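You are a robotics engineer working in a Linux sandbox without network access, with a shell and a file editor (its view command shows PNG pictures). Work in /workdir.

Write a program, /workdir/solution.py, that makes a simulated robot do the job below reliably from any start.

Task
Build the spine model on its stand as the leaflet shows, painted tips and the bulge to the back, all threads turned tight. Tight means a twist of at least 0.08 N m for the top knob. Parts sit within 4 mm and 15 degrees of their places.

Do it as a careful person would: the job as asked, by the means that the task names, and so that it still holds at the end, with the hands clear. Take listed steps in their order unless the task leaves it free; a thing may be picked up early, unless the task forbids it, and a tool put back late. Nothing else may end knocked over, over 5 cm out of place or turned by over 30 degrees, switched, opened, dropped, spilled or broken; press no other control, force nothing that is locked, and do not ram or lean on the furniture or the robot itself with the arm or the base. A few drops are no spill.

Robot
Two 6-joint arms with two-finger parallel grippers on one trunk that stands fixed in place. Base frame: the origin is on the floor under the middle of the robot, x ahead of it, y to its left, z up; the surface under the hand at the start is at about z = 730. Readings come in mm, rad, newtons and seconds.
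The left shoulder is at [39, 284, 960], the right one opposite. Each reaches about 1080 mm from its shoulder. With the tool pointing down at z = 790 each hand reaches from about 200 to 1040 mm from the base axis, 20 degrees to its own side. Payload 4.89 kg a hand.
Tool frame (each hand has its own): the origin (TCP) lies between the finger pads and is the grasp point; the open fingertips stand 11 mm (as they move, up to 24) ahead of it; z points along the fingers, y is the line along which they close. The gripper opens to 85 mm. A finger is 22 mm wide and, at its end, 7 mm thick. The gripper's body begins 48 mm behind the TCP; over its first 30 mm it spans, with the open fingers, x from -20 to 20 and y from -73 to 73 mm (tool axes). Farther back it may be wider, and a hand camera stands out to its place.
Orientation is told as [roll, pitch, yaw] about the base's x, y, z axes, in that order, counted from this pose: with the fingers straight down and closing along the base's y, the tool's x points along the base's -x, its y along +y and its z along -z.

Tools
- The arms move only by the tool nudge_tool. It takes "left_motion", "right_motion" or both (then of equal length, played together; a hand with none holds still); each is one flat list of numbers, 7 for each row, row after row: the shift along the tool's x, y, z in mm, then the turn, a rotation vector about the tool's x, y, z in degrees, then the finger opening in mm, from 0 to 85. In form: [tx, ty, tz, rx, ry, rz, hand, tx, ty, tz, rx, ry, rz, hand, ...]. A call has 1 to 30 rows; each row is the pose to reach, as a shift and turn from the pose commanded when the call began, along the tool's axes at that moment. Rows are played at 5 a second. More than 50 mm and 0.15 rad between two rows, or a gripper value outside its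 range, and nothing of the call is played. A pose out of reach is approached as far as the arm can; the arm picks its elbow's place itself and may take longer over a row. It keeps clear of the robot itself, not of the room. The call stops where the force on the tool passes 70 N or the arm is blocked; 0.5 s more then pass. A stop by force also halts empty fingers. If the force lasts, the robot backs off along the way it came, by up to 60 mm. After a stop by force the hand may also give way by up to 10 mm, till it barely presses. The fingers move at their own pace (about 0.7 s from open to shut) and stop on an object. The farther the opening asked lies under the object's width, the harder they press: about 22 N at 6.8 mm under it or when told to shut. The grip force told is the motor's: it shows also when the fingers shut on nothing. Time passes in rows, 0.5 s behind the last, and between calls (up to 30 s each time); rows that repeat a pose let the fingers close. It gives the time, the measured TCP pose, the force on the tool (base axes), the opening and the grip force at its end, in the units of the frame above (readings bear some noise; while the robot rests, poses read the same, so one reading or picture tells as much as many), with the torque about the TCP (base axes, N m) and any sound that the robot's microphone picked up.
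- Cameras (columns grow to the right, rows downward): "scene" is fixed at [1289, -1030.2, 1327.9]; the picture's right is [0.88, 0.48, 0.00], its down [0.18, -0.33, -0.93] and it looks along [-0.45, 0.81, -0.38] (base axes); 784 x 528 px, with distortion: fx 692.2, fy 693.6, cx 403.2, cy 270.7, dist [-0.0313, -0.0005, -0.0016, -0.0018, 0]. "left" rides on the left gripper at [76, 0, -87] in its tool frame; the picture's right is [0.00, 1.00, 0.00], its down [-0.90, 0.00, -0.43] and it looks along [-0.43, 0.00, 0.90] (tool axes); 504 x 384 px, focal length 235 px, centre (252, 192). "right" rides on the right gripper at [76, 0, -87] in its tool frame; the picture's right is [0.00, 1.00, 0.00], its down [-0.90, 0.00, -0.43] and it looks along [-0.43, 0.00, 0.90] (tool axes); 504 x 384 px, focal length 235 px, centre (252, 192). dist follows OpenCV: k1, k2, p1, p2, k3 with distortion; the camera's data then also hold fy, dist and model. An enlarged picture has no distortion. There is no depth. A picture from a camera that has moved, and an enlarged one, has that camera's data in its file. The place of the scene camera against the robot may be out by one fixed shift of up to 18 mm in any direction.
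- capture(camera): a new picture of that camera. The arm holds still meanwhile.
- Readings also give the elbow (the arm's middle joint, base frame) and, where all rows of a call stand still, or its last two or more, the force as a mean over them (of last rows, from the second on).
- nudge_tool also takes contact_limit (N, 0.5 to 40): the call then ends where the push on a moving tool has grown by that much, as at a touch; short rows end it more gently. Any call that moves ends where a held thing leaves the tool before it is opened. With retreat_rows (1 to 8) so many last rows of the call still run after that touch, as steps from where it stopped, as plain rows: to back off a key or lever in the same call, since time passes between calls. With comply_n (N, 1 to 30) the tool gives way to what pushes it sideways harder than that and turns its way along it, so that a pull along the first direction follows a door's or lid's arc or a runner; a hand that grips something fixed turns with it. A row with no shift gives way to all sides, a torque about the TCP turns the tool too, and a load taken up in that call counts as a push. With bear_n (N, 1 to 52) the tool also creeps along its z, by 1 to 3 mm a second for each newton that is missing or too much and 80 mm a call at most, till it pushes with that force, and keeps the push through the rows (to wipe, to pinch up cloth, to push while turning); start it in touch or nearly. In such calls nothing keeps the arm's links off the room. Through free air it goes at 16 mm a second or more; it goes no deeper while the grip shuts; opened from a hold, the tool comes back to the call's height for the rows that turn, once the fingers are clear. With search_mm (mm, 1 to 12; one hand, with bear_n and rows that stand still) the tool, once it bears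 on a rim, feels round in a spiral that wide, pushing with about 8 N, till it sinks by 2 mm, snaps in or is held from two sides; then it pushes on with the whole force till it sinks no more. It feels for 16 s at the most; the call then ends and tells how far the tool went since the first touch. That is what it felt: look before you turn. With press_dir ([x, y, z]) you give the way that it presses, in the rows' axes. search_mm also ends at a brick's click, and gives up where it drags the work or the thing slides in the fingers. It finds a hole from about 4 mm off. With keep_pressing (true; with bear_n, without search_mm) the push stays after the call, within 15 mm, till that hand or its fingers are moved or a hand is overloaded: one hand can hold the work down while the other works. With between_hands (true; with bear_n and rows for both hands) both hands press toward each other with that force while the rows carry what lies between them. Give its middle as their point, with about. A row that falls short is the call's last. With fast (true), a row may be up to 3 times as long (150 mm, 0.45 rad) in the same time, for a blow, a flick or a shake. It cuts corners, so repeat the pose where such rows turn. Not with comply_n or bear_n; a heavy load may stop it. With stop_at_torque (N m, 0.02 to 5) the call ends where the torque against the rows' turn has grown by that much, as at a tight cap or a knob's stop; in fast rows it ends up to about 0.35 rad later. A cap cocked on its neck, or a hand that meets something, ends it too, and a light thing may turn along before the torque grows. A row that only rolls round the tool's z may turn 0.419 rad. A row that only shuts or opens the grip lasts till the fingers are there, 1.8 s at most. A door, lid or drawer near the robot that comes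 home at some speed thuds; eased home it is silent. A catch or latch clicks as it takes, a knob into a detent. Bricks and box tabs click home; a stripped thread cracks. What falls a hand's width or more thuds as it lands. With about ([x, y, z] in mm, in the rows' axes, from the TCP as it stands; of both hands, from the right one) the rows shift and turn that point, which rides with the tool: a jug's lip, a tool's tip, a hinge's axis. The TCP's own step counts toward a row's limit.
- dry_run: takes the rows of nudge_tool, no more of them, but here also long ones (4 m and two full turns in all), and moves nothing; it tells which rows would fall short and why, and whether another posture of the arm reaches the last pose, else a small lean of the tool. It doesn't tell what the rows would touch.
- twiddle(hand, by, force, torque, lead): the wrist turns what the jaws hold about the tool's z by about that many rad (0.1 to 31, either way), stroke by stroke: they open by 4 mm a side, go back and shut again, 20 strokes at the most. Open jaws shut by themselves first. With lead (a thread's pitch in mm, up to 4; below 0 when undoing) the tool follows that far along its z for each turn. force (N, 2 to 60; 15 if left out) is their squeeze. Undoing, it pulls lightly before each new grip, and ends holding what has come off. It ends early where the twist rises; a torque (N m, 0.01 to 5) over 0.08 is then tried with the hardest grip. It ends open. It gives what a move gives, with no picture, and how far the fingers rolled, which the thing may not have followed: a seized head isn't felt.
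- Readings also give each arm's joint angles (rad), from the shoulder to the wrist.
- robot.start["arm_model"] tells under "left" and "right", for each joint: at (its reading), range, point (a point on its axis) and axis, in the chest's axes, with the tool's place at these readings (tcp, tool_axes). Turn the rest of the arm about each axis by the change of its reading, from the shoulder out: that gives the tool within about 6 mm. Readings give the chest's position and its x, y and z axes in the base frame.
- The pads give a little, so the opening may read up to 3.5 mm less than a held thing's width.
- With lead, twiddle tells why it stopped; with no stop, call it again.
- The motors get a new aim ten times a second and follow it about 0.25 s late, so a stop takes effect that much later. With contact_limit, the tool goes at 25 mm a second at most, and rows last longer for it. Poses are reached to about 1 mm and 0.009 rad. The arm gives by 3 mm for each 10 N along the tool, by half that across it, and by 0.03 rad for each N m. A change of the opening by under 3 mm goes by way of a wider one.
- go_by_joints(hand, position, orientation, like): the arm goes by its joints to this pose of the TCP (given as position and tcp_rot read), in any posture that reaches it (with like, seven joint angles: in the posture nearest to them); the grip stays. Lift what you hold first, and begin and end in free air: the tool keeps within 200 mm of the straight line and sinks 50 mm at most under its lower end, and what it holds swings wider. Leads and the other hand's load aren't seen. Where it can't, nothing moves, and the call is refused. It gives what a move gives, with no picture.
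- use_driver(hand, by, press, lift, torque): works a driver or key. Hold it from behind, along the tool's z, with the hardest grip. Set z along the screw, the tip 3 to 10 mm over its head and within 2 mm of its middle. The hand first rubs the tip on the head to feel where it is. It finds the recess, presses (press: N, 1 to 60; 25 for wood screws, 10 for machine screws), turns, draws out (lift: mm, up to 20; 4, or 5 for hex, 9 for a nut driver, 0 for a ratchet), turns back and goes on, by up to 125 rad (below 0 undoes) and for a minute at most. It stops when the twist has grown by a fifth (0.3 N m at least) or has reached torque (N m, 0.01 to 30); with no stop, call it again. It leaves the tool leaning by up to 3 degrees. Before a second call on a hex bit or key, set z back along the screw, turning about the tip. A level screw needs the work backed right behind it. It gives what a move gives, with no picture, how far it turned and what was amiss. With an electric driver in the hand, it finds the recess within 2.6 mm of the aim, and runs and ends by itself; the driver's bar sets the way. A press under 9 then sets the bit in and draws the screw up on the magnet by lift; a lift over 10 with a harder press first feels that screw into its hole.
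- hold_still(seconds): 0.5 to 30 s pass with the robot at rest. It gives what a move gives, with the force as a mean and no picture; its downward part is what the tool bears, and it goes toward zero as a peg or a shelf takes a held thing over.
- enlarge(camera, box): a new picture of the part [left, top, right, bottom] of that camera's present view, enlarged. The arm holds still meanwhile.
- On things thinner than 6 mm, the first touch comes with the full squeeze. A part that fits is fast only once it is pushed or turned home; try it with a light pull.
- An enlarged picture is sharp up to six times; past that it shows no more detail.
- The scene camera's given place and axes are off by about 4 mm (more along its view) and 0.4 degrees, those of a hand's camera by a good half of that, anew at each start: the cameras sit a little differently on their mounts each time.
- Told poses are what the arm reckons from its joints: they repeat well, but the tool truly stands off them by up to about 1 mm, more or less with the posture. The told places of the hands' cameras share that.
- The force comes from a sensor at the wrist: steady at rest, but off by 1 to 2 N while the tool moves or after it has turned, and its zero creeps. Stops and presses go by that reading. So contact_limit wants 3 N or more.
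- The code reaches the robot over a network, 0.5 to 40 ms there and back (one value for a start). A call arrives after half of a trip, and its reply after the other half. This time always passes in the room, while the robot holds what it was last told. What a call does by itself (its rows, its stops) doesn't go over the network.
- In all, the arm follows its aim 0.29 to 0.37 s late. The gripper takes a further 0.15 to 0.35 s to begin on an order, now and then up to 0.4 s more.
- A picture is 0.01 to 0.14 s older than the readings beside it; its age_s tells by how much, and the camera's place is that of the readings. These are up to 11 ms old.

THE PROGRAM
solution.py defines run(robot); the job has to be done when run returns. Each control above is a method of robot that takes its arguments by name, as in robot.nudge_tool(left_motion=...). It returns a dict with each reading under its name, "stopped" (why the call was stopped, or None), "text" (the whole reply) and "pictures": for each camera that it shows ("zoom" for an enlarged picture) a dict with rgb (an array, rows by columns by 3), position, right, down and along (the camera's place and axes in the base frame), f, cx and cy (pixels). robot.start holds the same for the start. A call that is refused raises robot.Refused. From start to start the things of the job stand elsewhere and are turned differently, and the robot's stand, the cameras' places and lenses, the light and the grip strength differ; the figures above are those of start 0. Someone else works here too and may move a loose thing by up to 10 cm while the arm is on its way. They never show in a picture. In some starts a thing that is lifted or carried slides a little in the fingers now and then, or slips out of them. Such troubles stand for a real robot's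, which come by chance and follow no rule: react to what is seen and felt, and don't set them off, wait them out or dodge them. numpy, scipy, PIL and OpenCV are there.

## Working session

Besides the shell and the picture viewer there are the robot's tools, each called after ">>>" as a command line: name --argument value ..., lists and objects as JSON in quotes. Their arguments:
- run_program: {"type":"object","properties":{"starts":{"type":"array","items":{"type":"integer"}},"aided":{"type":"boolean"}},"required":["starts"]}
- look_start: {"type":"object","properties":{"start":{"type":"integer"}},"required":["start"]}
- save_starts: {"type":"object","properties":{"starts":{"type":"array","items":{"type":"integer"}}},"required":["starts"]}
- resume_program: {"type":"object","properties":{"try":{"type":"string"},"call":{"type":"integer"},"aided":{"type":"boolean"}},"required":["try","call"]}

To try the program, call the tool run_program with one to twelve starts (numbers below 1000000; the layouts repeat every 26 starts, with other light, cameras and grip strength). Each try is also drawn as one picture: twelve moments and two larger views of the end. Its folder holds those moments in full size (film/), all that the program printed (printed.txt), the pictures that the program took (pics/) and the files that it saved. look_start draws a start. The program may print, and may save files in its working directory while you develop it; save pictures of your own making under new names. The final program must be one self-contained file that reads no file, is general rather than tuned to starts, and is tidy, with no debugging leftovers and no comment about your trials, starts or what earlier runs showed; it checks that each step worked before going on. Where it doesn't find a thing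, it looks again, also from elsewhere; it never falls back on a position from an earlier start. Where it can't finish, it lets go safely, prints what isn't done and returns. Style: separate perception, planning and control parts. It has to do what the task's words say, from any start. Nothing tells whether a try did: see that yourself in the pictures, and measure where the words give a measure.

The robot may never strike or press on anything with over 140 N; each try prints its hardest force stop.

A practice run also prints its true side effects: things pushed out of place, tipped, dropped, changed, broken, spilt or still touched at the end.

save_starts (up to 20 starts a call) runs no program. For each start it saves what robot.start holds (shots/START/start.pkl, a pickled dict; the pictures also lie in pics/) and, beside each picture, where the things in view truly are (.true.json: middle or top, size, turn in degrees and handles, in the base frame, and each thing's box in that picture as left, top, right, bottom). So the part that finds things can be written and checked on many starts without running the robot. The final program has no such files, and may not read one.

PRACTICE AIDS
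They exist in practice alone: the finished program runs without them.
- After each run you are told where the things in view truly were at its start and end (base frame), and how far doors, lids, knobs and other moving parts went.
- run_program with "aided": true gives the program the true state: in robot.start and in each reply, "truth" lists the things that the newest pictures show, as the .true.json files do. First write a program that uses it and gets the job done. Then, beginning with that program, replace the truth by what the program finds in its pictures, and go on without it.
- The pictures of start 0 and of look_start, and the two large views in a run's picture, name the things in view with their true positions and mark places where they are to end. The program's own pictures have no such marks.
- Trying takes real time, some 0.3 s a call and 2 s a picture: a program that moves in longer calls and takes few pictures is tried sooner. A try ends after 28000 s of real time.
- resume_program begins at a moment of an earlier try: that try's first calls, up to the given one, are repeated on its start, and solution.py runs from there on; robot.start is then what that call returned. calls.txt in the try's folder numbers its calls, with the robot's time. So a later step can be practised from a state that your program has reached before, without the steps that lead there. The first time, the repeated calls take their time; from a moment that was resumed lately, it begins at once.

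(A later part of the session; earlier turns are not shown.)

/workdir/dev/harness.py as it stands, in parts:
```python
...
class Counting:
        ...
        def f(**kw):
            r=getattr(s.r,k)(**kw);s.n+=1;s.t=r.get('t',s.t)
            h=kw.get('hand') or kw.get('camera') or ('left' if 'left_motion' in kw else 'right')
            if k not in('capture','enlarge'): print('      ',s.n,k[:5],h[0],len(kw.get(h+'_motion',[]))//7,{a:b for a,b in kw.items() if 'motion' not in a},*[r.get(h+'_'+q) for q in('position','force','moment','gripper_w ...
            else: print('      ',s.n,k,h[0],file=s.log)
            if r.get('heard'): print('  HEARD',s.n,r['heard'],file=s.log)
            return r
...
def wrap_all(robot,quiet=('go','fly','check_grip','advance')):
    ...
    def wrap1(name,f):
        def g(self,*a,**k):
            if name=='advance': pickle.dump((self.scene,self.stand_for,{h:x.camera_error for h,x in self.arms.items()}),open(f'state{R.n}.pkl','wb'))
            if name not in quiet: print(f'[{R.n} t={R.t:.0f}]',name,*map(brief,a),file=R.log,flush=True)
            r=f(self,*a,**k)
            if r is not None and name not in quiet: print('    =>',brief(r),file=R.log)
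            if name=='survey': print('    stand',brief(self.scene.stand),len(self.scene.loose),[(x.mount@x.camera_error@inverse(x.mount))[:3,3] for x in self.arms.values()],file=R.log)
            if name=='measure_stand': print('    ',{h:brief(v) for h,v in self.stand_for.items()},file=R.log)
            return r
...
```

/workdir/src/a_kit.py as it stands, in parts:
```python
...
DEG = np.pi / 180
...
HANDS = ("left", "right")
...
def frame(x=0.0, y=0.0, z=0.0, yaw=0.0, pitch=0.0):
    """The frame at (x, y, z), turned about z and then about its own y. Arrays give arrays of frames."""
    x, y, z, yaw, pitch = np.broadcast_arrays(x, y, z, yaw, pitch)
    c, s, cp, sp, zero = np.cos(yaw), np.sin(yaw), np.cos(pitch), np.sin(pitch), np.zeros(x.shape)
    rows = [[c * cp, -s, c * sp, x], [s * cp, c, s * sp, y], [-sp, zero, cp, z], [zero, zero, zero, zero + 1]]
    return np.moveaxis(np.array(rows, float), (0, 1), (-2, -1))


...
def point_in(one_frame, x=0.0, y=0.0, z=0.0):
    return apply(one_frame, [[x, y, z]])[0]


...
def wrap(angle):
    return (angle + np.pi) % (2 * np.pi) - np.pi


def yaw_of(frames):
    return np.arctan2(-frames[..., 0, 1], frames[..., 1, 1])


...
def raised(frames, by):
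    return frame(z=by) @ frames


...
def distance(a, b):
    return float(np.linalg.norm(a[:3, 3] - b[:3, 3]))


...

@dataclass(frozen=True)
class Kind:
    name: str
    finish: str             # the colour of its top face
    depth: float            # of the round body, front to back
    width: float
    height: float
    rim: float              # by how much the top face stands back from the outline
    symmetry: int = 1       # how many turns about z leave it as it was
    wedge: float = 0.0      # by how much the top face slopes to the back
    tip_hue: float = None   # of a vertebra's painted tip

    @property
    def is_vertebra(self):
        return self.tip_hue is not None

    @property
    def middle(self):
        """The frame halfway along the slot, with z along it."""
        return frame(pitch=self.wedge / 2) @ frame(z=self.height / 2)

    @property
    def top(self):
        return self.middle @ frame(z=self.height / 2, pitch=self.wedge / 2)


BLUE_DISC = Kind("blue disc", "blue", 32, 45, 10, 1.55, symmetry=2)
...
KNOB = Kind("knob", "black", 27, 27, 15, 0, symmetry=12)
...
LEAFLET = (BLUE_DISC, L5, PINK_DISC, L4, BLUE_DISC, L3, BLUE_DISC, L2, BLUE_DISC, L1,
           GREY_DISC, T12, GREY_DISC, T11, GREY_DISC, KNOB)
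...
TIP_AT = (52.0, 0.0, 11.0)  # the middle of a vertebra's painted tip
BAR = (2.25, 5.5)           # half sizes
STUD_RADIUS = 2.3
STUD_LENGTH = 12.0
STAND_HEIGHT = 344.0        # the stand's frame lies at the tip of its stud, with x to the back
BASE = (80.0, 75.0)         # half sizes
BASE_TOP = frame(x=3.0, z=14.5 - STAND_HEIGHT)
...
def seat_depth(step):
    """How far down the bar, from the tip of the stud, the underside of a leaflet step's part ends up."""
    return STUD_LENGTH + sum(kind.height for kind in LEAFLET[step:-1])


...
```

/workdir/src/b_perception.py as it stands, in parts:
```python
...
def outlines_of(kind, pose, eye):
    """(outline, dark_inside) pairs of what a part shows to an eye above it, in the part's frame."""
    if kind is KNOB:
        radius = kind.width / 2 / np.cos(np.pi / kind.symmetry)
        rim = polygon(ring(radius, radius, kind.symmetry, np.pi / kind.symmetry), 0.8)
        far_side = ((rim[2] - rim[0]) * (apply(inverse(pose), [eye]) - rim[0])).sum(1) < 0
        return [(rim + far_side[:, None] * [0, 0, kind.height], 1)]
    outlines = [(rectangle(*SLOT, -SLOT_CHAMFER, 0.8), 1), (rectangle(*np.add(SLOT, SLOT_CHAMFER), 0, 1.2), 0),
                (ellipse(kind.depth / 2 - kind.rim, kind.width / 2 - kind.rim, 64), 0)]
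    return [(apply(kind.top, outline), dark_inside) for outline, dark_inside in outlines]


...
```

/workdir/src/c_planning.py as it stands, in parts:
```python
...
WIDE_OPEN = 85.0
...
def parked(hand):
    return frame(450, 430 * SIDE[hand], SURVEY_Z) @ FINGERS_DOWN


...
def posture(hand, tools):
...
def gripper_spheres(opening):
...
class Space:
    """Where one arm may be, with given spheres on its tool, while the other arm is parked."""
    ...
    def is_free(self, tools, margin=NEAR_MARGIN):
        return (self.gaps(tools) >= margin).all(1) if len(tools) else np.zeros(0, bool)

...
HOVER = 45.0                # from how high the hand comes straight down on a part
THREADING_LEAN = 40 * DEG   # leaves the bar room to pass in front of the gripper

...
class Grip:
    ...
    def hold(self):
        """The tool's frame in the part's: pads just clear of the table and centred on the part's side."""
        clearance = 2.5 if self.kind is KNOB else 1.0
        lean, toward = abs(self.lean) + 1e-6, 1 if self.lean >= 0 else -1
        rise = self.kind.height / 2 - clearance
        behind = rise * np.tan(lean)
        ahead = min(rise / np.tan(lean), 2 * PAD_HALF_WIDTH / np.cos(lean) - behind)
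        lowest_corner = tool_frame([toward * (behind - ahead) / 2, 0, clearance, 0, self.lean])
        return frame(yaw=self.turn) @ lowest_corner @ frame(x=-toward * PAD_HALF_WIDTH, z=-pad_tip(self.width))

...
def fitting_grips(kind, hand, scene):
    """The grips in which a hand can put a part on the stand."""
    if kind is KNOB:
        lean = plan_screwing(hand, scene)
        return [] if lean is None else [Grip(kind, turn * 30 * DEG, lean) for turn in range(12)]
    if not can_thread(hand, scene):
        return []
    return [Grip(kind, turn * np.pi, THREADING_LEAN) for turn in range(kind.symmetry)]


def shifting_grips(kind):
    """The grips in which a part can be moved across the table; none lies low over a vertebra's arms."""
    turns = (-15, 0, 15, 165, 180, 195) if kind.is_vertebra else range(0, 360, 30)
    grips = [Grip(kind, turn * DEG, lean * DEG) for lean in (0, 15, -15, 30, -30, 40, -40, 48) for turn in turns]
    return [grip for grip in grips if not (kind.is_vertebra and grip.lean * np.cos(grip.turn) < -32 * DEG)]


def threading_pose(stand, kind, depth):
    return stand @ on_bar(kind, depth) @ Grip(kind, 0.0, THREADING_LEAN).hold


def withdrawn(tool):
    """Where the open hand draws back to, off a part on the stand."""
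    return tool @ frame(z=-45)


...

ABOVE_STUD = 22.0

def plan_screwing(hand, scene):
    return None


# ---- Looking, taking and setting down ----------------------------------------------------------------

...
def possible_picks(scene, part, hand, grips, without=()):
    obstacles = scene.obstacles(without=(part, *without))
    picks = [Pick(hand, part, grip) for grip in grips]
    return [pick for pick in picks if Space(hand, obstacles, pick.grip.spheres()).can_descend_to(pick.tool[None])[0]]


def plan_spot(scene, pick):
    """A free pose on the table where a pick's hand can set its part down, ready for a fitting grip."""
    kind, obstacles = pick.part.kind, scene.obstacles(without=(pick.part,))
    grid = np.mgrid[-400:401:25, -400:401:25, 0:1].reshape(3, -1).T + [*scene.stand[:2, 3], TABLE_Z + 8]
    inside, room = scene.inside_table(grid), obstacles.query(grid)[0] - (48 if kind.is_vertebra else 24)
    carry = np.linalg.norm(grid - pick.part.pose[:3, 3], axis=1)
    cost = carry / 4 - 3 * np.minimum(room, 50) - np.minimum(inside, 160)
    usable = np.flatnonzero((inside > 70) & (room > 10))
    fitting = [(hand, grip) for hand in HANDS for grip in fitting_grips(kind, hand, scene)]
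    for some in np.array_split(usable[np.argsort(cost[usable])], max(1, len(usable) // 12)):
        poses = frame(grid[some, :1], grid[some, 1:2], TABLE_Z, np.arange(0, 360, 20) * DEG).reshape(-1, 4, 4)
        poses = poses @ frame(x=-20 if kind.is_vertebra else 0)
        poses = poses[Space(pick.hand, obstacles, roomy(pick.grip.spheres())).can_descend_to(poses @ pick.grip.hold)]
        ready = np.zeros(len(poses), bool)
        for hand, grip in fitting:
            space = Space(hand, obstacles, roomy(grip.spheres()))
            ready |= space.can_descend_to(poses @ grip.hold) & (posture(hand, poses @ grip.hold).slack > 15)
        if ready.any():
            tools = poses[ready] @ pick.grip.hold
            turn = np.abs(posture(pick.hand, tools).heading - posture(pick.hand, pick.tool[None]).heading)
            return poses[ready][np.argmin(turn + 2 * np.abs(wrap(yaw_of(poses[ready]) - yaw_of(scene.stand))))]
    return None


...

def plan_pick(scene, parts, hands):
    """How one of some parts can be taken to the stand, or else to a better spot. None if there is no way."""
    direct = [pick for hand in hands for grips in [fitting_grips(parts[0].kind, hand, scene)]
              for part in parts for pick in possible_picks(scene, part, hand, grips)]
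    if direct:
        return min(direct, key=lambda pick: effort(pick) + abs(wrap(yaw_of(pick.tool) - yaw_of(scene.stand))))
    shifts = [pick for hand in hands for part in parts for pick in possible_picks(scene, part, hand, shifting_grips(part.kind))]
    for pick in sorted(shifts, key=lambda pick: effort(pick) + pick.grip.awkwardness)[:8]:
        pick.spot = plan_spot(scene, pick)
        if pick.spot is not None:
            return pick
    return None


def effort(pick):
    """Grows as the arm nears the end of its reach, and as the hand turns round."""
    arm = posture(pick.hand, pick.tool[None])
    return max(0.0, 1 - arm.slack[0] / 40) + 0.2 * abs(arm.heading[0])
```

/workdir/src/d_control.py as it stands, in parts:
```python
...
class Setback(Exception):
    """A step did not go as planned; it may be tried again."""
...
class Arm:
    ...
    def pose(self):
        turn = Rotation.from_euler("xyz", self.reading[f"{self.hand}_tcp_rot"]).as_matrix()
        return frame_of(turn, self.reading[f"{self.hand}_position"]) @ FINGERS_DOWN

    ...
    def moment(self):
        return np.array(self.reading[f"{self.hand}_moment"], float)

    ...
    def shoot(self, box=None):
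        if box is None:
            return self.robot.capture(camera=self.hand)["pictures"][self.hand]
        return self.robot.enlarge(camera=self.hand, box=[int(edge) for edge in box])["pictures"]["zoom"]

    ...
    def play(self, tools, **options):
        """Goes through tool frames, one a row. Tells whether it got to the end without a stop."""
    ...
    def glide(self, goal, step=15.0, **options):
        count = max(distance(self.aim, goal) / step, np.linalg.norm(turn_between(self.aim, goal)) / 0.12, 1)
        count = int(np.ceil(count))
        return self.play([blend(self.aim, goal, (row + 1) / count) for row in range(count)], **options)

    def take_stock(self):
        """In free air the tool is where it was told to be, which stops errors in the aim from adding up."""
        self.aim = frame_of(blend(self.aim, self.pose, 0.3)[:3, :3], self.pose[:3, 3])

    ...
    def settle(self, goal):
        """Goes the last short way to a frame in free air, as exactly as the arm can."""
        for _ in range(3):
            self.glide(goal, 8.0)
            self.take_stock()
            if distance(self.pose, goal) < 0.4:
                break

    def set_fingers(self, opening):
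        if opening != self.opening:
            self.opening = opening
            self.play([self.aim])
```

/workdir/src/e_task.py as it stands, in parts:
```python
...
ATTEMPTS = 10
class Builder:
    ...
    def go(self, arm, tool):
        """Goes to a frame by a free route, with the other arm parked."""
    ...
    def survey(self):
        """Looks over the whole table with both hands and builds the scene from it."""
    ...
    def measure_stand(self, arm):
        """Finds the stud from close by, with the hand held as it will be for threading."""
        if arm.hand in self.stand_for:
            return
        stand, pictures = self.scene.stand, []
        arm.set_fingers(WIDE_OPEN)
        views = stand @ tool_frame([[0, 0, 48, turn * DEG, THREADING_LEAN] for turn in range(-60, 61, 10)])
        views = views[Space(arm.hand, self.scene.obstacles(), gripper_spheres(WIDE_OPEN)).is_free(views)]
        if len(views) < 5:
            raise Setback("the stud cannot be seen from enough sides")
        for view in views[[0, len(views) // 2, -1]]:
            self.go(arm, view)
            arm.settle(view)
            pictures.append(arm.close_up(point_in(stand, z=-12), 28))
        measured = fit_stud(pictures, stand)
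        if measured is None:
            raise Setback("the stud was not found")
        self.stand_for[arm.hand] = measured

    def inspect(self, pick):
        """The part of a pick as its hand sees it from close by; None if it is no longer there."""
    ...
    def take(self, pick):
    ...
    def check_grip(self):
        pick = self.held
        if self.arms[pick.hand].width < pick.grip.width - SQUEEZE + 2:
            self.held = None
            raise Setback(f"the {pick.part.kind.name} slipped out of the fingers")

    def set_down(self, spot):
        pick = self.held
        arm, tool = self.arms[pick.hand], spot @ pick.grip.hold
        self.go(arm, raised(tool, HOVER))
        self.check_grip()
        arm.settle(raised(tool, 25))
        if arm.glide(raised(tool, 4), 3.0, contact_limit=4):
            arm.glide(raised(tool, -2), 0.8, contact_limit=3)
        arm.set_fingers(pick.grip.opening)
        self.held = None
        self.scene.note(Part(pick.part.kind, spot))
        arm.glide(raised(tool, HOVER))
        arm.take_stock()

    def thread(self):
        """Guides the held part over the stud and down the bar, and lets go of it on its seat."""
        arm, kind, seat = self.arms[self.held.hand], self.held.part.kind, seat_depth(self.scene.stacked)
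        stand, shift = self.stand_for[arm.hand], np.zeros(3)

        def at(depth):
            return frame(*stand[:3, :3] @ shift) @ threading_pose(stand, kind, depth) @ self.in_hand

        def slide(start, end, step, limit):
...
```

```bash
cd /workdir && python3 - <<'E'
s=open('src/a_kit.py').read()
s=s.replace("BAR = (2.25","KNOB_BOSS = 4.0             # the height of the narrow boss on which the knob stands\nBAR = (2.25").replace("STUD_LENGTH = 12.0\n","STUD_LENGTH = 12.0\nTHREAD_PITCH = 1.0\n")
open('src/a_kit.py','w').write(s)
s=open('src/b_perception.py').read()
s=s.replace("return [(rim + far_side[:, None] * [0, 0, kind.height], 1)]","return [(rim + np.outer(np.where(far_side, kind.height, KNOB_BOSS), [0, 0, 1]), 1)]")
open('src/b_perception.py','w').write(s)
s=open('src/c_planning.py').read()
s=s.replace("clearance = 2.5 if","clearance = 3.5 if")
s=s.replace("""        lean = plan_screwing(hand, scene)
        return [] if lean is None else [Grip(kind, turn * 30 * DEG, lean) for turn in range(12)]
""","""        stroke = plan_stroke(hand, scene)
        return [] if stroke is None else [Grip(kind, turn * 30 * DEG, stroke.lean) for turn in range(12)]
""")
a=s.index("ABOVE_STUD = 22.0");b=s.index("# ---- Looking, taking")
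s=s[:a]+'''@dataclass
class Stroke:
    """How a hand swings about the stud to turn the knob clockwise."""
    lean: float
    heading: float          # at which it begins
    sweep: float

    def tool(self, stud, depth, turned=0.0):
        return frame(*stud) @ frame(z=-depth, yaw=self.heading - turned) @ Grip(KNOB, 0.0, self.lean).hold


def plan_stroke(hand, scene):
    """The most upright stroke that is long enough and well within a hand's reach, or None."""
    space = Space(hand, scene.obstacles(with_stand=False), gripper_spheres(WIDE_OPEN))
    headings = np.arange(180, -180, -10) * DEG
    for sweep, lean in itertools.product((150, 90, 60), np.arange(0, 41, 10) * DEG):
        tools = Stroke(lean, 0.0, 0.0).tool(point_in(scene.stand), -ABOVE_STUD, -headings)
        slack = np.where(space.is_free(tools, 8), posture(hand, tools).slack, -1)
        least = np.min([np.roll(slack, -ahead) for ahead in range(sweep // 10 + 1)], 0)
        if least.max() > 20:
            merit = np.where(least > 20, np.minimum(least, 60) - 5 * np.abs(headings - sweep * DEG / 2), -np.inf)
            return Stroke(lean, headings[merit.argmax()], sweep * DEG)
    return None


'''+s[b:]
s=s.replace("THREADING_LEAN = 40","ABOVE_STUD = 22.0           # and from how high with a part on the stud\nTHREADING_LEAN = 40")
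s=s.replace('''def plan_spot(scene, pick):
    """A free pose on the table where a pick's hand can set its part down, ready for a fitting grip."""
    kind, obstacles = pick.part.kind, scene.obstacles(without=(pick.part,))
''','''def plan_spot(scene, pick, keep_clear=None):
    """A free pose on the table where a pick's hand can set its part down, or None.

    It lies ready for a fitting grip there; or, given a part to keep clear of, well away from that.
    """
    kind, obstacles = pick.part.kind, scene.obstacles(without=(pick.part,))
''')
s=s.replace('''    usable = np.flatnonzero((inside > 70) & (room > 10))
    fitting = [(hand, grip) for hand in HANDS for grip in fitting_grips(kind, hand, scene)]
''','''    usable = np.flatnonzero((inside > 70) & (room > 10))
    if keep_clear is None:
        fitting = [(hand, grip) for hand in HANDS for grip in fitting_grips(kind, hand, scene)]
    else:
        fitting = [(pick.hand, pick.grip)]
        usable = usable[np.linalg.norm(grid[usable] - point_in(keep_clear.pose), axis=1) > 150]
''')
a=s.index("def plan_pick");b=s.index("def effort")
s=s[:a]+'''def plan_shift(scene, parts, hands, keep_clear=None):
    """How one of some parts can be moved to a better spot, or None."""
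    picks = [pick for hand in hands for part in parts for pick in possible_picks(scene, part, hand, shifting_grips(part.kind))]
    for pick in sorted(picks, key=lambda option: effort(option) + option.grip.awkwardness)[:8]:
        pick.spot = plan_spot(scene, pick, keep_clear)
        if pick.spot is not None:
            return pick
    return None


def plan_pick(scene, parts, hands):
    """How one of some parts can be taken to the stand, or else to a better spot. None if there is no way."""
    picks = [pick for hand in hands for grips in [fitting_grips(parts[0].kind, hand, scene)]
             for part in parts for pick in possible_picks(scene, part, hand, grips)]
    if not picks:
        return plan_shift(scene, parts, hands)
    return min(picks, key=lambda pick: effort(pick) + abs(wrap(yaw_of(pick.tool) - yaw_of(scene.stand))))


def neighbours_in_the_way(scene, part):
    """The parts that keep the hands from a part, the nearest first."""
    near = sorted((other for other in scene.loose if other is not part and distance(other.pose, part.pose) < 130),
                  key=lambda other: distance(other.pose, part.pose))
    grips = shifting_grips(part.kind)
    for some in [[other] for other in near] + [near]:
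        if any(possible_picks(scene, part, hand, grips, without=some) for hand in HANDS):
            yield from some


'''+s[b:]
open('src/c_planning.py','w').write(s)

s=open('src/e_task.py').read()
a=s.index("    def thread(self):")
s=s[:a]+'''    def put_aside(self):
        """Sets the held part down on a free spot."""
        spot = plan_spot(self.scene, self.held)
        self.set_down(self.held.part.pose if spot is None else spot)

    # ---- Building

    def thread(self):
        """Guides the held part over the stud and down the bar, and lets go of it on its seat."""
        arm, kind, seat = self.arms[self.held.hand], self.held.part.kind, seat_depth(self.scene.stacked)
        slide = Slide(arm, self.stand_for[arm.hand], kind, self.in_hand)
        self.go(arm, slide.tool(-ABOVE_STUD))
        self.check_grip()
        self.after = arm.shoot([170, 160, 334, 340])
        if not (slide.enter() and slide.lower(seat)):
            slide.leave()
            del self.stand_for[arm.hand]
            self.check_grip()
            raise Setback(f"the {kind.name} did not go down to its seat")
        self.check_grip()
        self.let_go()
        arm.glide(withdrawn(arm.aim), 10.0)
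        arm.take_stock()

    def screw_on(self):
        """Sets the held knob on the stud and turns it tight."""
        arm = self.arms[self.held.hand]
        screwing = Screwing(arm, plan_stroke(arm.hand, self.scene), point_in(self.stand_for[arm.hand]))
        self.go(arm, screwing.tool(-ABOVE_STUD))
        self.check_grip()
        self.after = arm.shoot([170, 160, 334, 340])
        if not screwing.enter():
            screwing.leave()
            del self.stand_for[arm.hand]
            self.check_grip()
            raise Setback("the knob did not go onto the stud")
        self.held = None
        is_tight = screwing.run_down()
        screwing.leave()
        if not is_tight:
            raise Setback("the knob did not become tight")

    def let_go(self):
        self.arms[self.held.hand].set_fingers(self.held.grip.opening)
        self.held = None

    def advance(self):
        """Puts the next part on the stand, or brings that a step nearer."""
        kind = LEAFLET[self.scene.stacked]
        parts = [part for part in self.scene.loose if part.kind is kind]
        if not parts:
            raise RuntimeError("not found")
        pick = plan_pick(self.scene, parts, HANDS)
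        if pick is None:
            raise RuntimeError("no pick")
        if pick.spot is None and pick.hand not in self.stand_for:
            self.measure_stand(self.arms[pick.hand])
        part = self.inspect(pick)
        pick = part and plan_pick(self.scene, [part], [pick.hand])
        if pick is None:
            return
        self.take(pick)
        if pick.spot is not None:
            self.set_down(pick.spot)
            return
        self.screw_on() if kind is KNOB else self.thread()
        self.scene.stacked += 1

    def build(self):
        self.survey()
        for step in range(16):
            for _ in range(ATTEMPTS):
                try:
                    if self.held is not None:
                        self.put_aside()
                    self.advance()
                except Setback as setback:
                    print(setback)
                except RuntimeError as e:
                    print(e)
                    return
                if self.scene.stacked > step:
                    break
            else:
                return
        for arm in self.arms.values():
            self.go(arm, parked(arm.hand))


def run(robot):
    Builder(robot).build()
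'''
s=s.replace("""        if arm.hand in self.stand_for:
            return
""","")
s=s.replace("""        arm.set_fingers(pick.grip.opening)
        self.held = None
        self.scene.note""","""        self.let_go()
        self.scene.note""")
open('src/e_task.py','w').write(s)

s=open('src/d_control.py').read()
s+='''
class Slide:
    """A held part on its way down the bar."""

    def __init__(self, arm, stand, kind, in_hand):
        self.arm, self.stand, self.kind, self.in_hand = arm, stand, kind, in_hand
        self.shift = np.zeros(2)    # found by feel: to the stand's back and to its left

    def tool(self, depth):
        return threading_pose(self.stand @ frame(*self.shift), self.kind, depth) @ self.in_hand

    @property
    def depth(self):
        depths = np.arange(-ABOVE_STUD - 10, seat_depth(0) + 20, 5.0)
        return float(np.interp(-self.arm.pose[2, 3], [-self.tool(depth)[2, 3] for depth in depths], depths))

    def move(self, depth, step, **options):
        start = self.depth
        depths = np.linspace(start, depth, int(abs(depth - start) / step) + 2)[1:]
        return self.arm.play([self.tool(each) for each in depths], **options)

    def enter(self):
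        """Feels the slot over the stud and then over the bar's wider end. Tells whether it went on."""
        untried = [[2.5, -2.5, 5.0, -5.0], [2.0, -2.0]]
        while True:
            self.arm.settle(self.tool(-8))
            if self.move(STUD_LENGTH + 6, 1.0, contact_limit=4):
                return True
            axis = int(self.depth > STUD_LENGTH / 2)
            self.move(-8, 5.0)
            if not untried[axis]:
                return False
            self.shift[axis] = untried[axis].pop(0)

    def lower(self, seat):
        """Follows the bar, giving way to it. Tells whether the part came to rest at the depth of its seat."""
        hitches = 0
        while self.depth < seat - 8 and hitches < 5:
            hitches += not self.move(min(self.depth + 45, seat - 6), 4.0, contact_limit=10)
            push = (self.arm.force @ self.stand[:3, :3])[:2]
            self.shift += np.sign(push) * np.clip(0.25 * (np.abs(push) - 1.5), 0, 1.2)
        touched = not self.move(seat + 6, 0.7, contact_limit=4)
        print("   seat", touched, round(self.depth - seat, 1), self.shift.round(1), hitches)
        return touched and abs(self.depth - seat) < 4

    def leave(self):
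        for _ in range(4):
            if self.move(-ABOVE_STUD, 4.0, contact_limit=12):
                break
        self.arm.take_stock()


class Screwing:
    """The knob on its way down the stud."""
    LOOSE, FIRM = KNOB.width + 10, KNOB.width - 6.5   # the firm grip slips before the thread could strip
    SEATED_TWIST, TIGHT_TWIST = 0.11, 0.2
    LEAST_TURNS, MOST_TURNS = 3, 14

    def __init__(self, arm, stroke, stud):
        self.arm, self.stroke, self.stud = arm, stroke, stud
        self.first_depth, self.turns = 0.0, 0.0

    def tool(self, depth, turned=0.0):
        return self.stroke.tool(self.stud, depth, turned)

    def following(self, turned):
        """The tool's frame so far into a stroke, as deep as the knob has come by then."""
        depth = self.first_depth + THREAD_PITCH * (self.turns + turned / (2 * np.pi))
        return self.tool(np.minimum(depth, STUD_LENGTH - 0.5), turned)

    @property
    def offset(self):
        """From the stud's tip to the underside of the held knob."""
        return point_in(self.arm.pose) - point_in(self.tool(0.0))

    def enter(self):
        """Feels the knob's hole onto the stud. Tells whether it sank in."""
        arm = self.arm
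        arm.settle(self.tool(-5))
        if arm.glide(self.tool(9), 0.6, contact_limit=3):
            return False
        if self.offset[2] > -3.5:
            arm.play([arm.aim] * 5, bear_n=5, search_mm=4, press_dir=[float(-axis) for axis in arm.aim[2, :3]])
            arm.aim = arm.pose
        self.first_depth = -self.offset[2]
        print("   knob", self.offset)
        self.stud = self.stud + self.offset * [0.4, 0.4, 0]
        return 3.5 < self.first_depth < 9

    def take_hold(self):
        arm = self.arm
        arm.set_fingers(self.LOOSE)
        turned = wrap(self.stroke.heading - yaw_of(arm.aim))
        arm.play(self.following(np.linspace(turned, 0, int(abs(turned) / 0.13) + 2)[1:]))
        arm.take_stock()
        arm.settle(self.following(0.0))
        arm.set_fingers(self.FIRM)
        return abs(arm.width - KNOB.width) < 3.5

    def run_down(self):
        """Turns the knob stroke by stroke. Tells whether it ended tight, after as many turns as it should."""
        for _ in range(int(self.MOST_TURNS * 2 * np.pi / self.stroke.sweep)):
            if not self.take_hold():
                return False
            turned = np.linspace(0, self.stroke.sweep, round(self.stroke.sweep / (6 * DEG)) + 1)[1:]
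            ran_free = self.arm.play(self.following(turned), stop_at_torque=self.SEATED_TWIST)
            self.turns += wrap(self.stroke.heading - yaw_of(self.arm.aim)) / (2 * np.pi)
            if not ran_free and self.tighten() >= self.SEATED_TWIST:
                return self.turns >= self.LEAST_TURNS
        return False

    def tighten(self):
        """Turns on in small steps till the knob resists firmly, and lets go. Gives the twist it held against."""
        arm = self.arm
        self.take_hold()
        arm.set_fingers(self.LOOSE)
        unloaded = arm.moment[2]
        arm.set_fingers(self.FIRM)
        for turned in np.arange(1, 45) * 0.8 * DEG:
            arm.play([self.following(turned)])
            twist = arm.moment[2] - unloaded
            if twist >= self.TIGHT_TWIST:
                break
        held_against = arm.moment[2]
        arm.set_fingers(self.LOOSE)
        print("   tight", round(self.turns, 2), round(turned / DEG), held_against - arm.moment[2])
        return held_against - arm.moment[2]

    def leave(self):
        self.arm.glide(raised(self.arm.aim, ABOVE_STUD - self.offset[2]), 5.0)
        self.arm.take_stock()

'''
open('src/d_control.py','w').write(s)
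s=open('dev/harness.py').read()
s=s.replace("            r=f(self,*a,**k)\n","""            if name in('thread','screw_on'): self.after=None
            try: r=f(self,*a,**k)
            finally:
                if name in('thread','screw_on') and self.after: pickle.dump((self.before,self.after),open(f'hand{R.n:04d}.pkl','wb'))
""")
open('dev/harness.py','w').write(s)
E
bash dev/build.sh; echo "import sys; sys.path.insert(0,'/workdir/dev')
from harness import run" > /workdir/solution.py
```

```text
(no output)
```

>>> run_program --starts '[0,1,2,3,13,14]'

```text
start 0: the program ran to its end; ended at 1398 s after 853 calls; force stops 0; side effects: none; picture: runs/015_start0/film.png
truly, at the start (base frame, mm): large disc middle [803.0, -162.0, 735.0], turned -154.0 degrees; red marked vertebra middle [613.0, 116.0, 745.0], turned -48.0 degrees; bulging disc middle [727.0, -293.0, 735.0], turned 169.0 degrees; orange marked vertebra middle [408.0, 126.0, 745.0], turned 94.0 degrees; large disc middle [714.0, -110.0, 735.0], turned 75.0 degrees; yellow marked vertebra middle [598.0, -90.0, 744.0], turned -56.0 degrees; large disc middle [699.0, -217.0, 735.0], turned -23.0 degrees; green marked vertebra middle [595.0, 265.0, 744.0], turned 172.0 degrees; large disc middle [1016.0, -64.0, 735.0], turned 154.0 degrees; teal marked vertebra middle [780.0, 244.0, 743.0], turned -94.0 degrees; small disc middle [936.0, -7.0, 734.0], turned -25.0 degrees; blue marked vertebra middle [543.0, 25.0, 742.0], turned 167.0 degrees; small disc middle [838.0, 149.0, 734.0], turned -114.0 degrees; purple marked vertebra middle [522.0, 178.0, 741.0], turned 70.0 degrees; small disc middle [909.0, -246.0, 734.0], turned 133.0 degrees; top knob middle [889.0,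 -149.0, 737.0], turned -53.0 degrees
truly, at the end (base frame, mm): large disc middle [743.0, 16.0, 964.0], turned 132.0 degrees; red marked vertebra middle [759.0, 30.0, 844.0], turned -46.0 degrees; bulging disc middle [743.0, 17.0, 855.0], turned -47.0 degrees; orange marked vertebra middle [755.0, 27.0, 877.0], turned -46.0 degrees; large disc middle [740.0, 13.0, 928.0], turned 134.0 degrees; yellow marked vertebra middle [755.0, 28.0, 911.0], turned -44.0 degrees; large disc middle [747.0, 18.0, 819.0], turned -47.0 degrees; green marked vertebra middle [759.0, 29.0, 945.0], turned -50.0 degrees; large disc middle [738.0, 12.0, 892.0], turned 134.0 degrees; teal marked vertebra middle [762.0, 33.0, 977.0], turned -47.0 degrees; small disc middle [747.0, 20.0, 997.0], turned -46.0 degrees; blue marked vertebra middle [765.0, 37.0, 1010.0], turned -45.0 degrees; small disc middle [749.0, 22.0, 1028.0], turned 134.0 degrees; purple marked vertebra middle [767.0, 38.0, 1041.0], turned -47.0 degrees; small disc middle [750.0, 22.0, 1057.0], turned -50.0 degrees; top knob middle [750.0, 22.0, 1075.0], turned -2.0 degrees
the fingers met something on the way down to the blue disc
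the grey disc did not go down to its seat
the grey disc did not go down to its seat
the knob slipped out of the fingers
not found

start 1: the program ran to its end; ended at 383 s after 292 calls; force stops 0; side effects: none; picture: runs/015_start1/film.png
truly, at the start (base frame, mm): large disc middle [736.0, -260.0, 735.0], turned -67.0 degrees; red marked vertebra middle [616.0, 126.0, 745.0], turned -179.0 degrees; bulging disc middle [902.0, -91.0, 735.0], turned 60.0 degrees; orange marked vertebra middle [461.0, 112.0, 745.0], turned 45.0 degrees; large disc middle [964.0, -224.0, 735.0], turned 156.0 degrees; yellow marked vertebra middle [594.0, -56.0, 744.0], turned 86.0 degrees; large disc middle [851.0, -144.0, 735.0], turned 167.0 degrees; green marked vertebra middle [809.0, 365.0, 744.0], turned -74.0 degrees; large disc middle [729.0, -116.0, 735.0], turned 144.0 degrees; teal marked vertebra middle [730.0, 277.0, 743.0], turned 150.0 degrees; small disc middle [800.0, -191.0, 734.0], turned -35.0 degrees; blue marked vertebra middle [526.0, 39.0, 742.0], turned -49.0 degrees; small disc middle [633.0, -169.0, 734.0], turned -132.0 degrees; purple marked vertebra middle [564.0, 241.0, 741.0], turned 155.0 degrees; small disc middle [951.0, -37.0, 734.0], turned 21.0 degrees; top knob middle [838.0, -73.0, 737.0], turned 125.0 degrees
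truly, at the end (base frame, mm): large disc middle [736.0, -260.0, 735.0], turned -67.0 degrees; red marked vertebra middle [759.0, 31.0, 844.0], turned -45.0 degrees; bulging disc middle [928.0, -187.0, 735.0], turned -51.0 degrees; orange marked vertebra middle [461.0, 112.0, 745.0], turned 45.0 degrees; large disc middle [964.0, -224.0, 735.0], turned 156.0 degrees; yellow marked vertebra middle [594.0, -56.0, 744.0], turned 86.0 degrees; large disc middle [851.0, -144.0, 735.0], turned 167.0 degrees; green marked vertebra middle [809.0, 365.0, 744.0], turned -74.0 degrees; large disc middle [747.0, 20.0, 819.0], turned 135.0 degrees; teal marked vertebra middle [730.0, 277.0, 743.0], turned 150.0 degrees; small disc middle [800.0, -191.0, 734.0], turned -35.0 degrees; blue marked vertebra middle [526.0, 39.0, 742.0], turned -49.0 degrees; small disc middle [633.0, -169.0, 734.0], turned -132.0 degrees; small disc middle [951.0, -37.0, 734.0], turned 21.0 degrees; top knob middle [838.0, -73.0, 737.0], turned 125.0 degrees; large weight plate middle [845.0, -315.0, 784.0], turned 45.0 degrees
the fingers did not close on the pink disc
the fingers did not close on the pink disc
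the fingers did not close on the pink disc
the fingers did not close on the pink disc
the fingers did not close on the pink disc
the pink disc slipped out of the fingers
not found

start 2: the program ran to its end; ended at 2978 s after 2426 calls; force stops 0; side effects: none; picture: runs/015_start2/film.png
truly, at the start (base frame, mm): large disc middle [646.0, -158.0, 735.0], turned 148.0 degrees; red marked vertebra middle [603.0, 142.0, 745.0], turned 84.0 degrees; bulging disc middle [881.0, -56.0, 735.0], turned -38.0 degrees; orange marked vertebra middle [436.0, 99.0, 745.0], turned 111.0 degrees; large disc middle [944.0, -131.0, 735.0], turned 62.0 degrees; yellow marked vertebra middle [596.0, -54.0, 744.0], turned -45.0 degrees; large disc middle [767.0, -199.0, 735.0], turned 16.0 degrees; green marked vertebra middle [655.0, 378.0, 744.0], turned -100.0 degrees; large disc middle [847.0, -161.0, 735.0], turned -151.0 degrees; teal marked vertebra middle [739.0, 254.0, 743.0], turned 72.0 degrees; small disc middle [1006.0, -44.0, 734.0], turned 99.0 degrees; blue marked vertebra middle [540.0, 33.0, 742.0], turned 50.0 degrees; small disc middle [840.0, 123.0, 734.0], turned 161.0 degrees; purple marked vertebra middle [501.0, 197.0, 741.0], turned -34.0 degrees; small disc middle [695.0, -237.0, 734.0], turned 152.0 degrees; top knob middle [884.0, -222.0, 737.0], turned -167.0 degrees
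truly, at the end (base frame, mm): large disc middle [747.0, 20.0, 819.0], turned 133.0 degrees; red marked vertebra middle [760.0, 32.0, 844.0], turned -46.0 degrees; bulging disc middle [743.0, 17.0, 855.0], turned -46.0 degrees; orange marked vertebra middle [756.0, 29.0, 877.0], turned -46.0 degrees; large disc middle [740.0, 13.0, 891.0], turned 134.0 degrees; yellow marked vertebra middle [756.0, 29.0, 911.0], turned -46.0 degrees; large disc middle [741.0, 15.0, 928.0], turned -46.0 degrees; green marked vertebra middle [759.0, 31.0, 945.0], turned -46.0 degrees; large disc middle [744.0, 18.0, 964.0], turned 134.0 degrees; teal marked vertebra middle [762.0, 35.0, 977.0], turned -45.0 degrees; small disc middle [750.0, 23.0, 1028.0], turned 132.0 degrees; blue marked vertebra middle [766.0, 38.0, 1010.0], turned -46.0 degrees; small disc middle [751.0, 25.0, 1057.0], turned 134.0 degrees; purple marked vertebra middle [767.0, 41.0, 1041.0], turned -46.0 degrees; small disc middle [748.0, 22.0, 997.0], turned 134.0 degrees; top knob middle [751.0, 24.0, 1070.0], turned -27.0 degrees
the fingers did not close on the blue disc
the L4 (orange tip) did not go down to its seat

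start 3: the program ran to its end; ended at 899 s after 568 calls; force stops 0; side effects: none; picture: runs/015_start3/film.png
truly, at the start (base frame, mm): large disc middle [930.0, -132.0, 735.0], turned 27.0 degrees; red marked vertebra middle [642.0, 18.0, 745.0], turned -49.0 degrees; bulging disc middle [924.0, -272.0, 735.0], turned -137.0 degrees; orange marked vertebra middle [499.0, 24.0, 745.0], turned -139.0 degrees; large disc middle [868.0, -305.0, 735.0], turned -64.0 degrees; yellow marked vertebra middle [663.0, -122.0, 744.0], turned 120.0 degrees; large disc middle [867.0, -178.0, 735.0], turned -111.0 degrees; green marked vertebra middle [688.0, 187.0, 744.0], turned 116.0 degrees; large disc middle [979.0, -208.0, 735.0], turned 12.0 degrees; teal marked vertebra middle [847.0, 157.0, 743.0], turned 30.0 degrees; small disc middle [839.0, -236.0, 734.0], turned -49.0 degrees; blue marked vertebra middle [573.0, -56.0, 742.0], turned 58.0 degrees; small disc middle [701.0, -226.0, 734.0], turned 3.0 degrees; purple marked vertebra middle [585.0, 113.0, 741.0], turned 94.0 degrees; small disc middle [763.0, -174.0, 734.0], turned 162.0 degrees; top knob middle [1068.0, -162.0, 737.0], turned 71.0 degrees
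truly, at the end (base frame, mm): large disc middle [812.0, -59.0, 928.0], turned -45.0 degrees; red marked vertebra middle [831.0, -40.0, 844.0], turned -45.0 degrees; bulging disc middle [816.0, -55.0, 855.0], turned -44.0 degrees; orange marked vertebra middle [828.0, -44.0, 877.0], turned -48.0 degrees; large disc middle [811.0, -59.0, 892.0], turned -39.0 degrees; yellow marked vertebra middle [826.0, -43.0, 911.0], turned -44.0 degrees; large disc middle [819.0, -52.0, 819.0], turned -38.0 degrees; green marked vertebra middle [830.0, -40.0, 945.0], turned -45.0 degrees; large disc middle [816.0, -55.0, 964.0], turned -45.0 degrees; teal marked vertebra middle [833.0, -36.0, 978.0], turned -43.0 degrees; small disc middle [820.0, -51.0, 997.0], turned -45.0 degrees; blue marked vertebra middle [503.0, 22.0, 743.0], turned -139.0 degrees; small disc middle [701.0, -226.0, 734.0], turned 3.0 degrees; purple marked vertebra middle [585.0, 113.0, 741.0], turned 94.0 degrees; small disc middle [763.0, -174.0, 734.0], turned 162.0 degrees; top knob middle [1068.0, -162.0, 737.0], turned 71.0 degrees
the right arm was held up on its way
the T12 (blue tip) slipped out of the fingers
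not found

start 13: the program ran to its end; ended at 912 s after 554 calls; force stops 0; side effects: none; picture: runs/015_start13/film.png
truly, at the start (base frame, mm): large disc middle [735.0, -197.0, 735.0], turned -51.0 degrees; red marked vertebra middle [720.0, 95.0, 745.0], turned 44.0 degrees; bulging disc middle [1039.0, -172.0, 735.0], turned -45.0 degrees; orange marked vertebra middle [524.0, 26.0, 745.0], turned 94.0 degrees; large disc middle [941.0, -281.0, 735.0], turned 80.0 degrees; yellow marked vertebra middle [664.0, -122.0, 744.0], turned 72.0 degrees; large disc middle [694.0, -274.0, 735.0], turned -85.0 degrees; green marked vertebra middle [810.0, 300.0, 744.0], turned -52.0 degrees; large disc middle [787.0, -320.0, 735.0], turned -41.0 degrees; teal marked vertebra middle [835.0, 168.0, 743.0], turned -114.0 degrees; small disc middle [851.0, -355.0, 734.0], turned 128.0 degrees; blue marked vertebra middle [611.0, -30.0, 742.0], turned -42.0 degrees; small disc middle [1037.0, -81.0, 734.0], turned 33.0 degrees; purple marked vertebra middle [619.0, 157.0, 741.0], turned -53.0 degrees; small disc middle [960.0, -132.0, 734.0], turned -106.0 degrees; top knob middle [831.0, -199.0, 737.0], turned 138.0 degrees
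truly, at the end (base frame, mm): large disc middle [811.0, -60.0, 891.0], turned -45.0 degrees; red marked vertebra middle [830.0, -40.0, 844.0], turned -45.0 degrees; bulging disc middle [815.0, -56.0, 855.0], turned -44.0 degrees; orange marked vertebra middle [828.0, -44.0, 877.0], turned -45.0 degrees; large disc middle [815.0, -56.0, 964.0], turned 136.0 degrees; yellow marked vertebra middle [828.0, -44.0, 911.0], turned -46.0 degrees; large disc middle [813.0, -58.0, 928.0], turned -45.0 degrees; green marked vertebra middle [831.0, -42.0, 945.0], turned -48.0 degrees; large disc middle [818.0, -52.0, 819.0], turned -45.0 degrees; teal marked vertebra middle [834.0, -38.0, 977.0], turned -48.0 degrees; small disc middle [819.0, -52.0, 997.0], turned 135.0 degrees; blue marked vertebra middle [836.0, -34.0, 1010.0], turned -44.0 degrees; small disc middle [1037.0, -81.0, 734.0], turned 33.0 degrees; purple marked vertebra middle [571.0, 98.0, 741.0], turned -58.0 degrees; small disc middle [822.0, -49.0, 1028.0], turned 135.0 degrees; top knob middle [831.0, -199.0, 737.0], turned 138.0 degrees
the fingers did not close on the T11 (purple tip)
not found

start 14: the program ran to its end; ended at 210 s after 183 calls; force stops 0; side effects: none; picture: runs/015_start14/film.png
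truly, at the start (base frame, mm): large disc middle [781.0, 21.0, 735.0], turned 175.0 degrees; red marked vertebra middle [406.0, -7.0, 745.0], turned 118.0 degrees; bulging disc middle [696.0, 59.0, 735.0], turned -5.0 degrees; orange marked vertebra middle [286.0, -153.0, 745.0], turned 12.0 degrees; large disc middle [895.0, -21.0, 735.0], turned -88.0 degrees; yellow marked vertebra middle [592.0, -164.0, 744.0], turned -102.0 degrees; large disc middle [707.0, 134.0, 735.0], turned -103.0 degrees; green marked vertebra middle [313.0, 173.0, 744.0], turned 157.0 degrees; large disc middle [512.0, 144.0, 735.0], turned -176.0 degrees; teal marked vertebra middle [429.0, 126.0, 743.0], turned 0.0 degrees; small disc middle [803.0, -218.0, 734.0], turned -143.0 degrees; blue marked vertebra middle [398.0, -193.0, 742.0], turned 113.0 degrees; small disc middle [708.0, -57.0, 734.0], turned -175.0 degrees; purple marked vertebra middle [274.0, -13.0, 741.0], turned -22.0 degrees; small disc middle [596.0, 138.0, 734.0], turned -147.0 degrees; top knob middle [810.0, 80.0, 737.0], turned -35.0 degrees
truly, at the end (base frame, mm): large disc middle [565.0, -8.0, 819.0], turned -179.0 degrees; red marked vertebra middle [379.0, -12.0, 745.0], turned 59.0 degrees; bulging disc middle [696.0, 59.0, 735.0], turned -5.0 degrees; orange marked vertebra middle [286.0, -153.0, 745.0], turned 12.0 degrees; large disc middle [895.0, -21.0, 735.0], turned -88.0 degrees; yellow marked vertebra middle [592.0, -164.0, 744.0], turned -102.0 degrees; large disc middle [707.0, 134.0, 735.0], turned -103.0 degrees; green marked vertebra middle [313.0, 173.0, 744.0], turned 157.0 degrees; large disc middle [512.0, 144.0, 735.0], turned -176.0 degrees; teal marked vertebra middle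 [429.0, 126.0, 743.0], turned 0.0 degrees; small disc middle [803.0, -218.0, 734.0], turned -143.0 degrees; blue marked vertebra middle [398.0, -193.0, 742.0], turned 113.0 degrees; small disc middle [708.0, -57.0, 734.0], turned -175.0 degrees; purple marked vertebra middle [274.0, -13.0, 741.0], turned -22.0 degrees; small disc middle [596.0, 138.0, 734.0], turned -147.0 degrees; top knob middle [810.0, 80.0, 737.0], turned -35.0 degrees
the left arm was held up on its way
the L5 (red tip) slipped out of the fingers
not found
```

```bash
cd /workdir; cat > dev/lg <<'E'
#!/bin/bash
# lg RUN PATTERN BEFORE AFTER [max]
grep -E -m ${5:-9} -B$3 -A$4 "$2" /workdir/runs/$1/log.txt | sed -E "s/^ *//; s/'contact_limit'/cl/; s/ nudge//; s/\{\} //; s/(\] \[[^]]*\]) \[[^]]*\]/\1/; s/stopped in row/STOP/; s/\((left|right) hand\): //; s/the force on the tool changed.*//; s/,//g" | grep -v -E "enlarge|capture" | cut -c1-${W:-150}
E
chmod +x dev/lg; dev/lg 015_start0 "^the " 9 0; echo ======; dev/lg 015_start1 "^the " 9 0 2; dev/lg 015_start1 "take|=>" 0 0 30 | grep pink;  dev/lg 015_start1 "slipped" 9 0
```

```text
=> blue disc [ 700.3 -217.9  730. ] 66 0.52
[106 t=97] take right blue disc [ 700.3 -217.9  730. ] 66 0.52 turn 0 lean 40
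107 r 1 [726.1 -176.3 839.9] [-1.1 0.3 1.3] 59.2  
108 r 8 [698.0 -223.6 800.6] [-1.7 -2.2 2.0] 59.2  
109 r 2 [697.0 -223.9 789.5] [-1.8 -2.5 1.6] 59.2  
110 r 1 [697.9 -223.5 789.4] [-1.8 -2.3 1.5] 59.2  
111 r 1 [697.7 -223.3 790.7] [-1.8 -2.7 1.5] 59.2  
112 r 12 {cl: 5} [698.3 -224.4 760.4] [-0.4 -0.3 1.5] 59.2 STOP 12 
113 r 3 [697.6 -224.6 799.9] [-0.3 0.4 -0.1] 59.2  
the fingers met something on the way down to the blue disc
--
603 r 1 [752.4 19.6 1105.9] [0.0 0.3 -0.5] 37.4  
604 r 1 [751.1 19.9 1106.0] [0.2 0.3 -0.6] 37.4  
605 r 27 {cl: 4} [751.7 18.9 1100.1] [-0.3 -0.3 1.4] 37.4 STOP 10 
606 r 2 [751.8 18.8 1105.7] [-0.1 -0.2 -0.2] 37.4  
607 r 2 [744.9 11.6 1105.9] [0.4 -0.1 0.3] 37.4  
608 r 1 [744.6 12.6 1105.7] [0.0 -0.2 0.4] 37.4  
609 r 26 {cl: 4} [744.7 12.7 1100.1] [0.2 -0.1 0.8] 37.4 STOP 9 
610 r 2 [744.9 12.6 1105.6] [-0.4 -0.2 -0.8] 37.4  
611 r 4 {cl: 12} [744.8 12.7 1119.3] [0.3 0.9 -0.2] 37.4  
the grey disc did not go down to its seat
--
682 r 1 [752.2 18.6 1106.0] [-0.1 0.2 -0.1] 37.4  
683 r 27 {cl: 4} [752.1 18.0 1099.2] [0.0 0.2 1.0] 37.4 STOP 11 
684 r 2 [752.0 18.2 1105.8] [0.8 0.2 -0.2] 37.4  
685 r 2 [745.0 10.2 1105.4] [0.7 0.1 0.0] 37.4  
686 r 1 [745.5 11.9 1105.9] [0.7 -0.6 0.0] 37.4  
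687 r 1 [744.4 11.3 1105.6] [1.0 -0.5 -0.2] 37.4  
688 r 26 {cl: 4} [746.0 10.6 1099.1] [0.0 0.0 1.5] 37.4 STOP 11 
689 r 2 [746.0 10.6 1105.8] [0.0 0.0 -0.5] 37.4  
690 r 4 {cl: 12} [746.0 10.6 1120.1] [0.0 -0.2 -0.3] 37.4  
the grey disc did not go down to its seat
--
846 r 3 [754.6 17.3 1123.4] [-0.5 1.5 1.0] 26.6  
848 r 3 [754.4 16.9 1106.7] [-0.5 1.0 1.3] 26.6  
849 r 1 [755.1 17.7 1106.2] [-0.2 1.6 0.9] 26.6  
850 r 1 [754.9 16.0 1106.6] [-1.0 1.2 1.3] 26.6  
851 r 24 {cl: 3} [754.8 16.6 1103.9] [0.0 -0.2 1.1] 26.6 STOP 8 
852 r 5 {'bear_n': 5 'search_mm': 4 'press_dir': [0.4996650266275486 0.0010494697121098812 0.8662180786491439]} [753.0 17.8 1097.9] [-0.5 0.1 0.7] 25.
knob [-1.71  0.7  -3.39]
853 r 6 [752.8 18.1 1122.8] [0.2 -0.4 -0.6] 17.0 STOP 6 the held thing left the tool; the commanded pose is now the measured one 
the knob slipped out of the fingers
======
=> pink disc [ 924.7 -130.2  730. ] 38 0.47
[210 t=270] take right pink disc [ 924.7 -130.2  730. ] 38 0.47 turn 0 lean 40
211 r 1 [948.0 -107.3 846.5] [2.0 7.6 5.5] 58.8  
212 r 6 [919.5 -134.3 800.0] [1.6 5.5 5.0] 58.8  
213 r 2 [919.6 -134.2 790.2] [1.5 6.1 5.4] 58.8  
214 r 12 {cl: 5} [919.9 -134.1 754.9] [-0.4 0.0 -0.2] 58.8  
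215 r 1 [919.8 -134.1 754.7] [-0.3 -0.4 -0.7] 34.8  
216 r 1 [919.8 -134.1 754.7] [0.3 -0.2 -0.1] 58.8  
217 r 3 [919.8 -134.2 799.2] [-0.3 -0.4 -0.5] 58.8  
the fingers did not close on the pink disc
--
=> pink disc [ 918.4 -190.4  730. ] 40 0.48
[229 t=297] take right pink disc [ 918.4 -190.4  730. ] 40 0.48 turn 270 lean 0 -> [ 925.6 -130.   730. ] 40
230 r 1 [942.7 -234.4 839.9] [-0.5 -3.3 -3.6] 46.3  
231 r 3 [918.5 -190.7 800.1] [-0.3 -3.4 -3.3] 46.3  
232 r 2 [918.6 -190.5 789.4] [-0.5 -2.7 -2.5] 46.3  
233 r 12 {cl: 5} [918.3 -189.7 754.6] [0.1 0.0 -0.2] 46.3  
234 r 1 [918.8 -191.2 763.8] [-4.0 -3.1 15.1] 23.9  
235 r 1 [918.9 -190.8 764.8] [0.1 -0.1 -1.1] 46.3  
236 r 3 [918.5 -190.2 799.8] [0.3 0.0 -0.9] 46.3  
the fingers did not close on the pink disc
=> pink disc [903.7 -92.  730. ] 149 0.42
[170 t=216] take right pink disc [903.7 -92.  730. ] 149 0.42 turn 180 lean 0 -> [ 925.6 -130.   730. ] 40
=> pink disc [ 924.7 -130.2  730. ] 38 0.47
[210 t=270] take right pink disc [ 924.7 -130.2  730. ] 38 0.47 turn 0 lean 40
=> pink disc [ 918.4 -190.4  730. ] 40 0.48
[229 t=297] take right pink disc [ 918.4 -190.4  730. ] 40 0.48 turn 270 lean 0 -> [ 925.6 -130.   730. ] 40
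=> pink disc [ 924.  -186.2  730. ] 41 0.47
[242 t=316] take right pink disc [ 924.  -186.2  730. ] 41 0.47 turn 270 lean 0 -> [ 925.6 -155.   730. ] 40
=> pink disc [ 922.6 -187.4  730. ] 41 0.46
[255 t=334] take right pink disc [ 922.6 -187.4  730. ] 41 0.46 turn 270 lean 0 -> [ 925.6 -155.   730. ] 40
=> pink disc [ 921.4 -188.5  730. ] 41 0.47
[268 t=352] take right pink disc [ 921.4 -188.5  730. ] 41 0.47 turn 270 lean 0 -> [ 925.6 -155.   730. ] 40
=> pink disc [ 920.1 -189.6  730. ] 42 0.47
[283 t=371] take right pink disc [ 920.1 -189.6  730. ] 42 0.47 turn 270 lean 0 -> [ 925.6 -155.   730. ] 40
284 r 1 [946.8 -231.4 839.4] [-0.4 -0.2 0.1] 46.0  
285 r 3 [919.9 -190.0 800.0] [0.0 0.0 0.7] 46.0  
286 r 2 [919.8 -189.5 789.0] [0.0 -0.1 0.3] 46.0  
287 r 1 [920.8 -189.4 790.1] [-0.1 -0.1 0.1] 46.0  
288 r 1 [919.6 -189.8 788.8] [-0.1 -0.1 0.1] 46.0  
289 r 12 {cl: 5} [920.3 -189.7 755.2] [0.1 0.2 -0.3] 46.0  
290 r 1 [920.9 -190.0 759.3] [-1.6 -0.6 6.9] 34.1  
292 r 4 [920.2 -190.3 775.9] [0.7 0.0 0.0] 22.1 STOP 4 the held thing left the tool; the commanded pose is now the measured one 
the pink disc slipped out of the fingers
```

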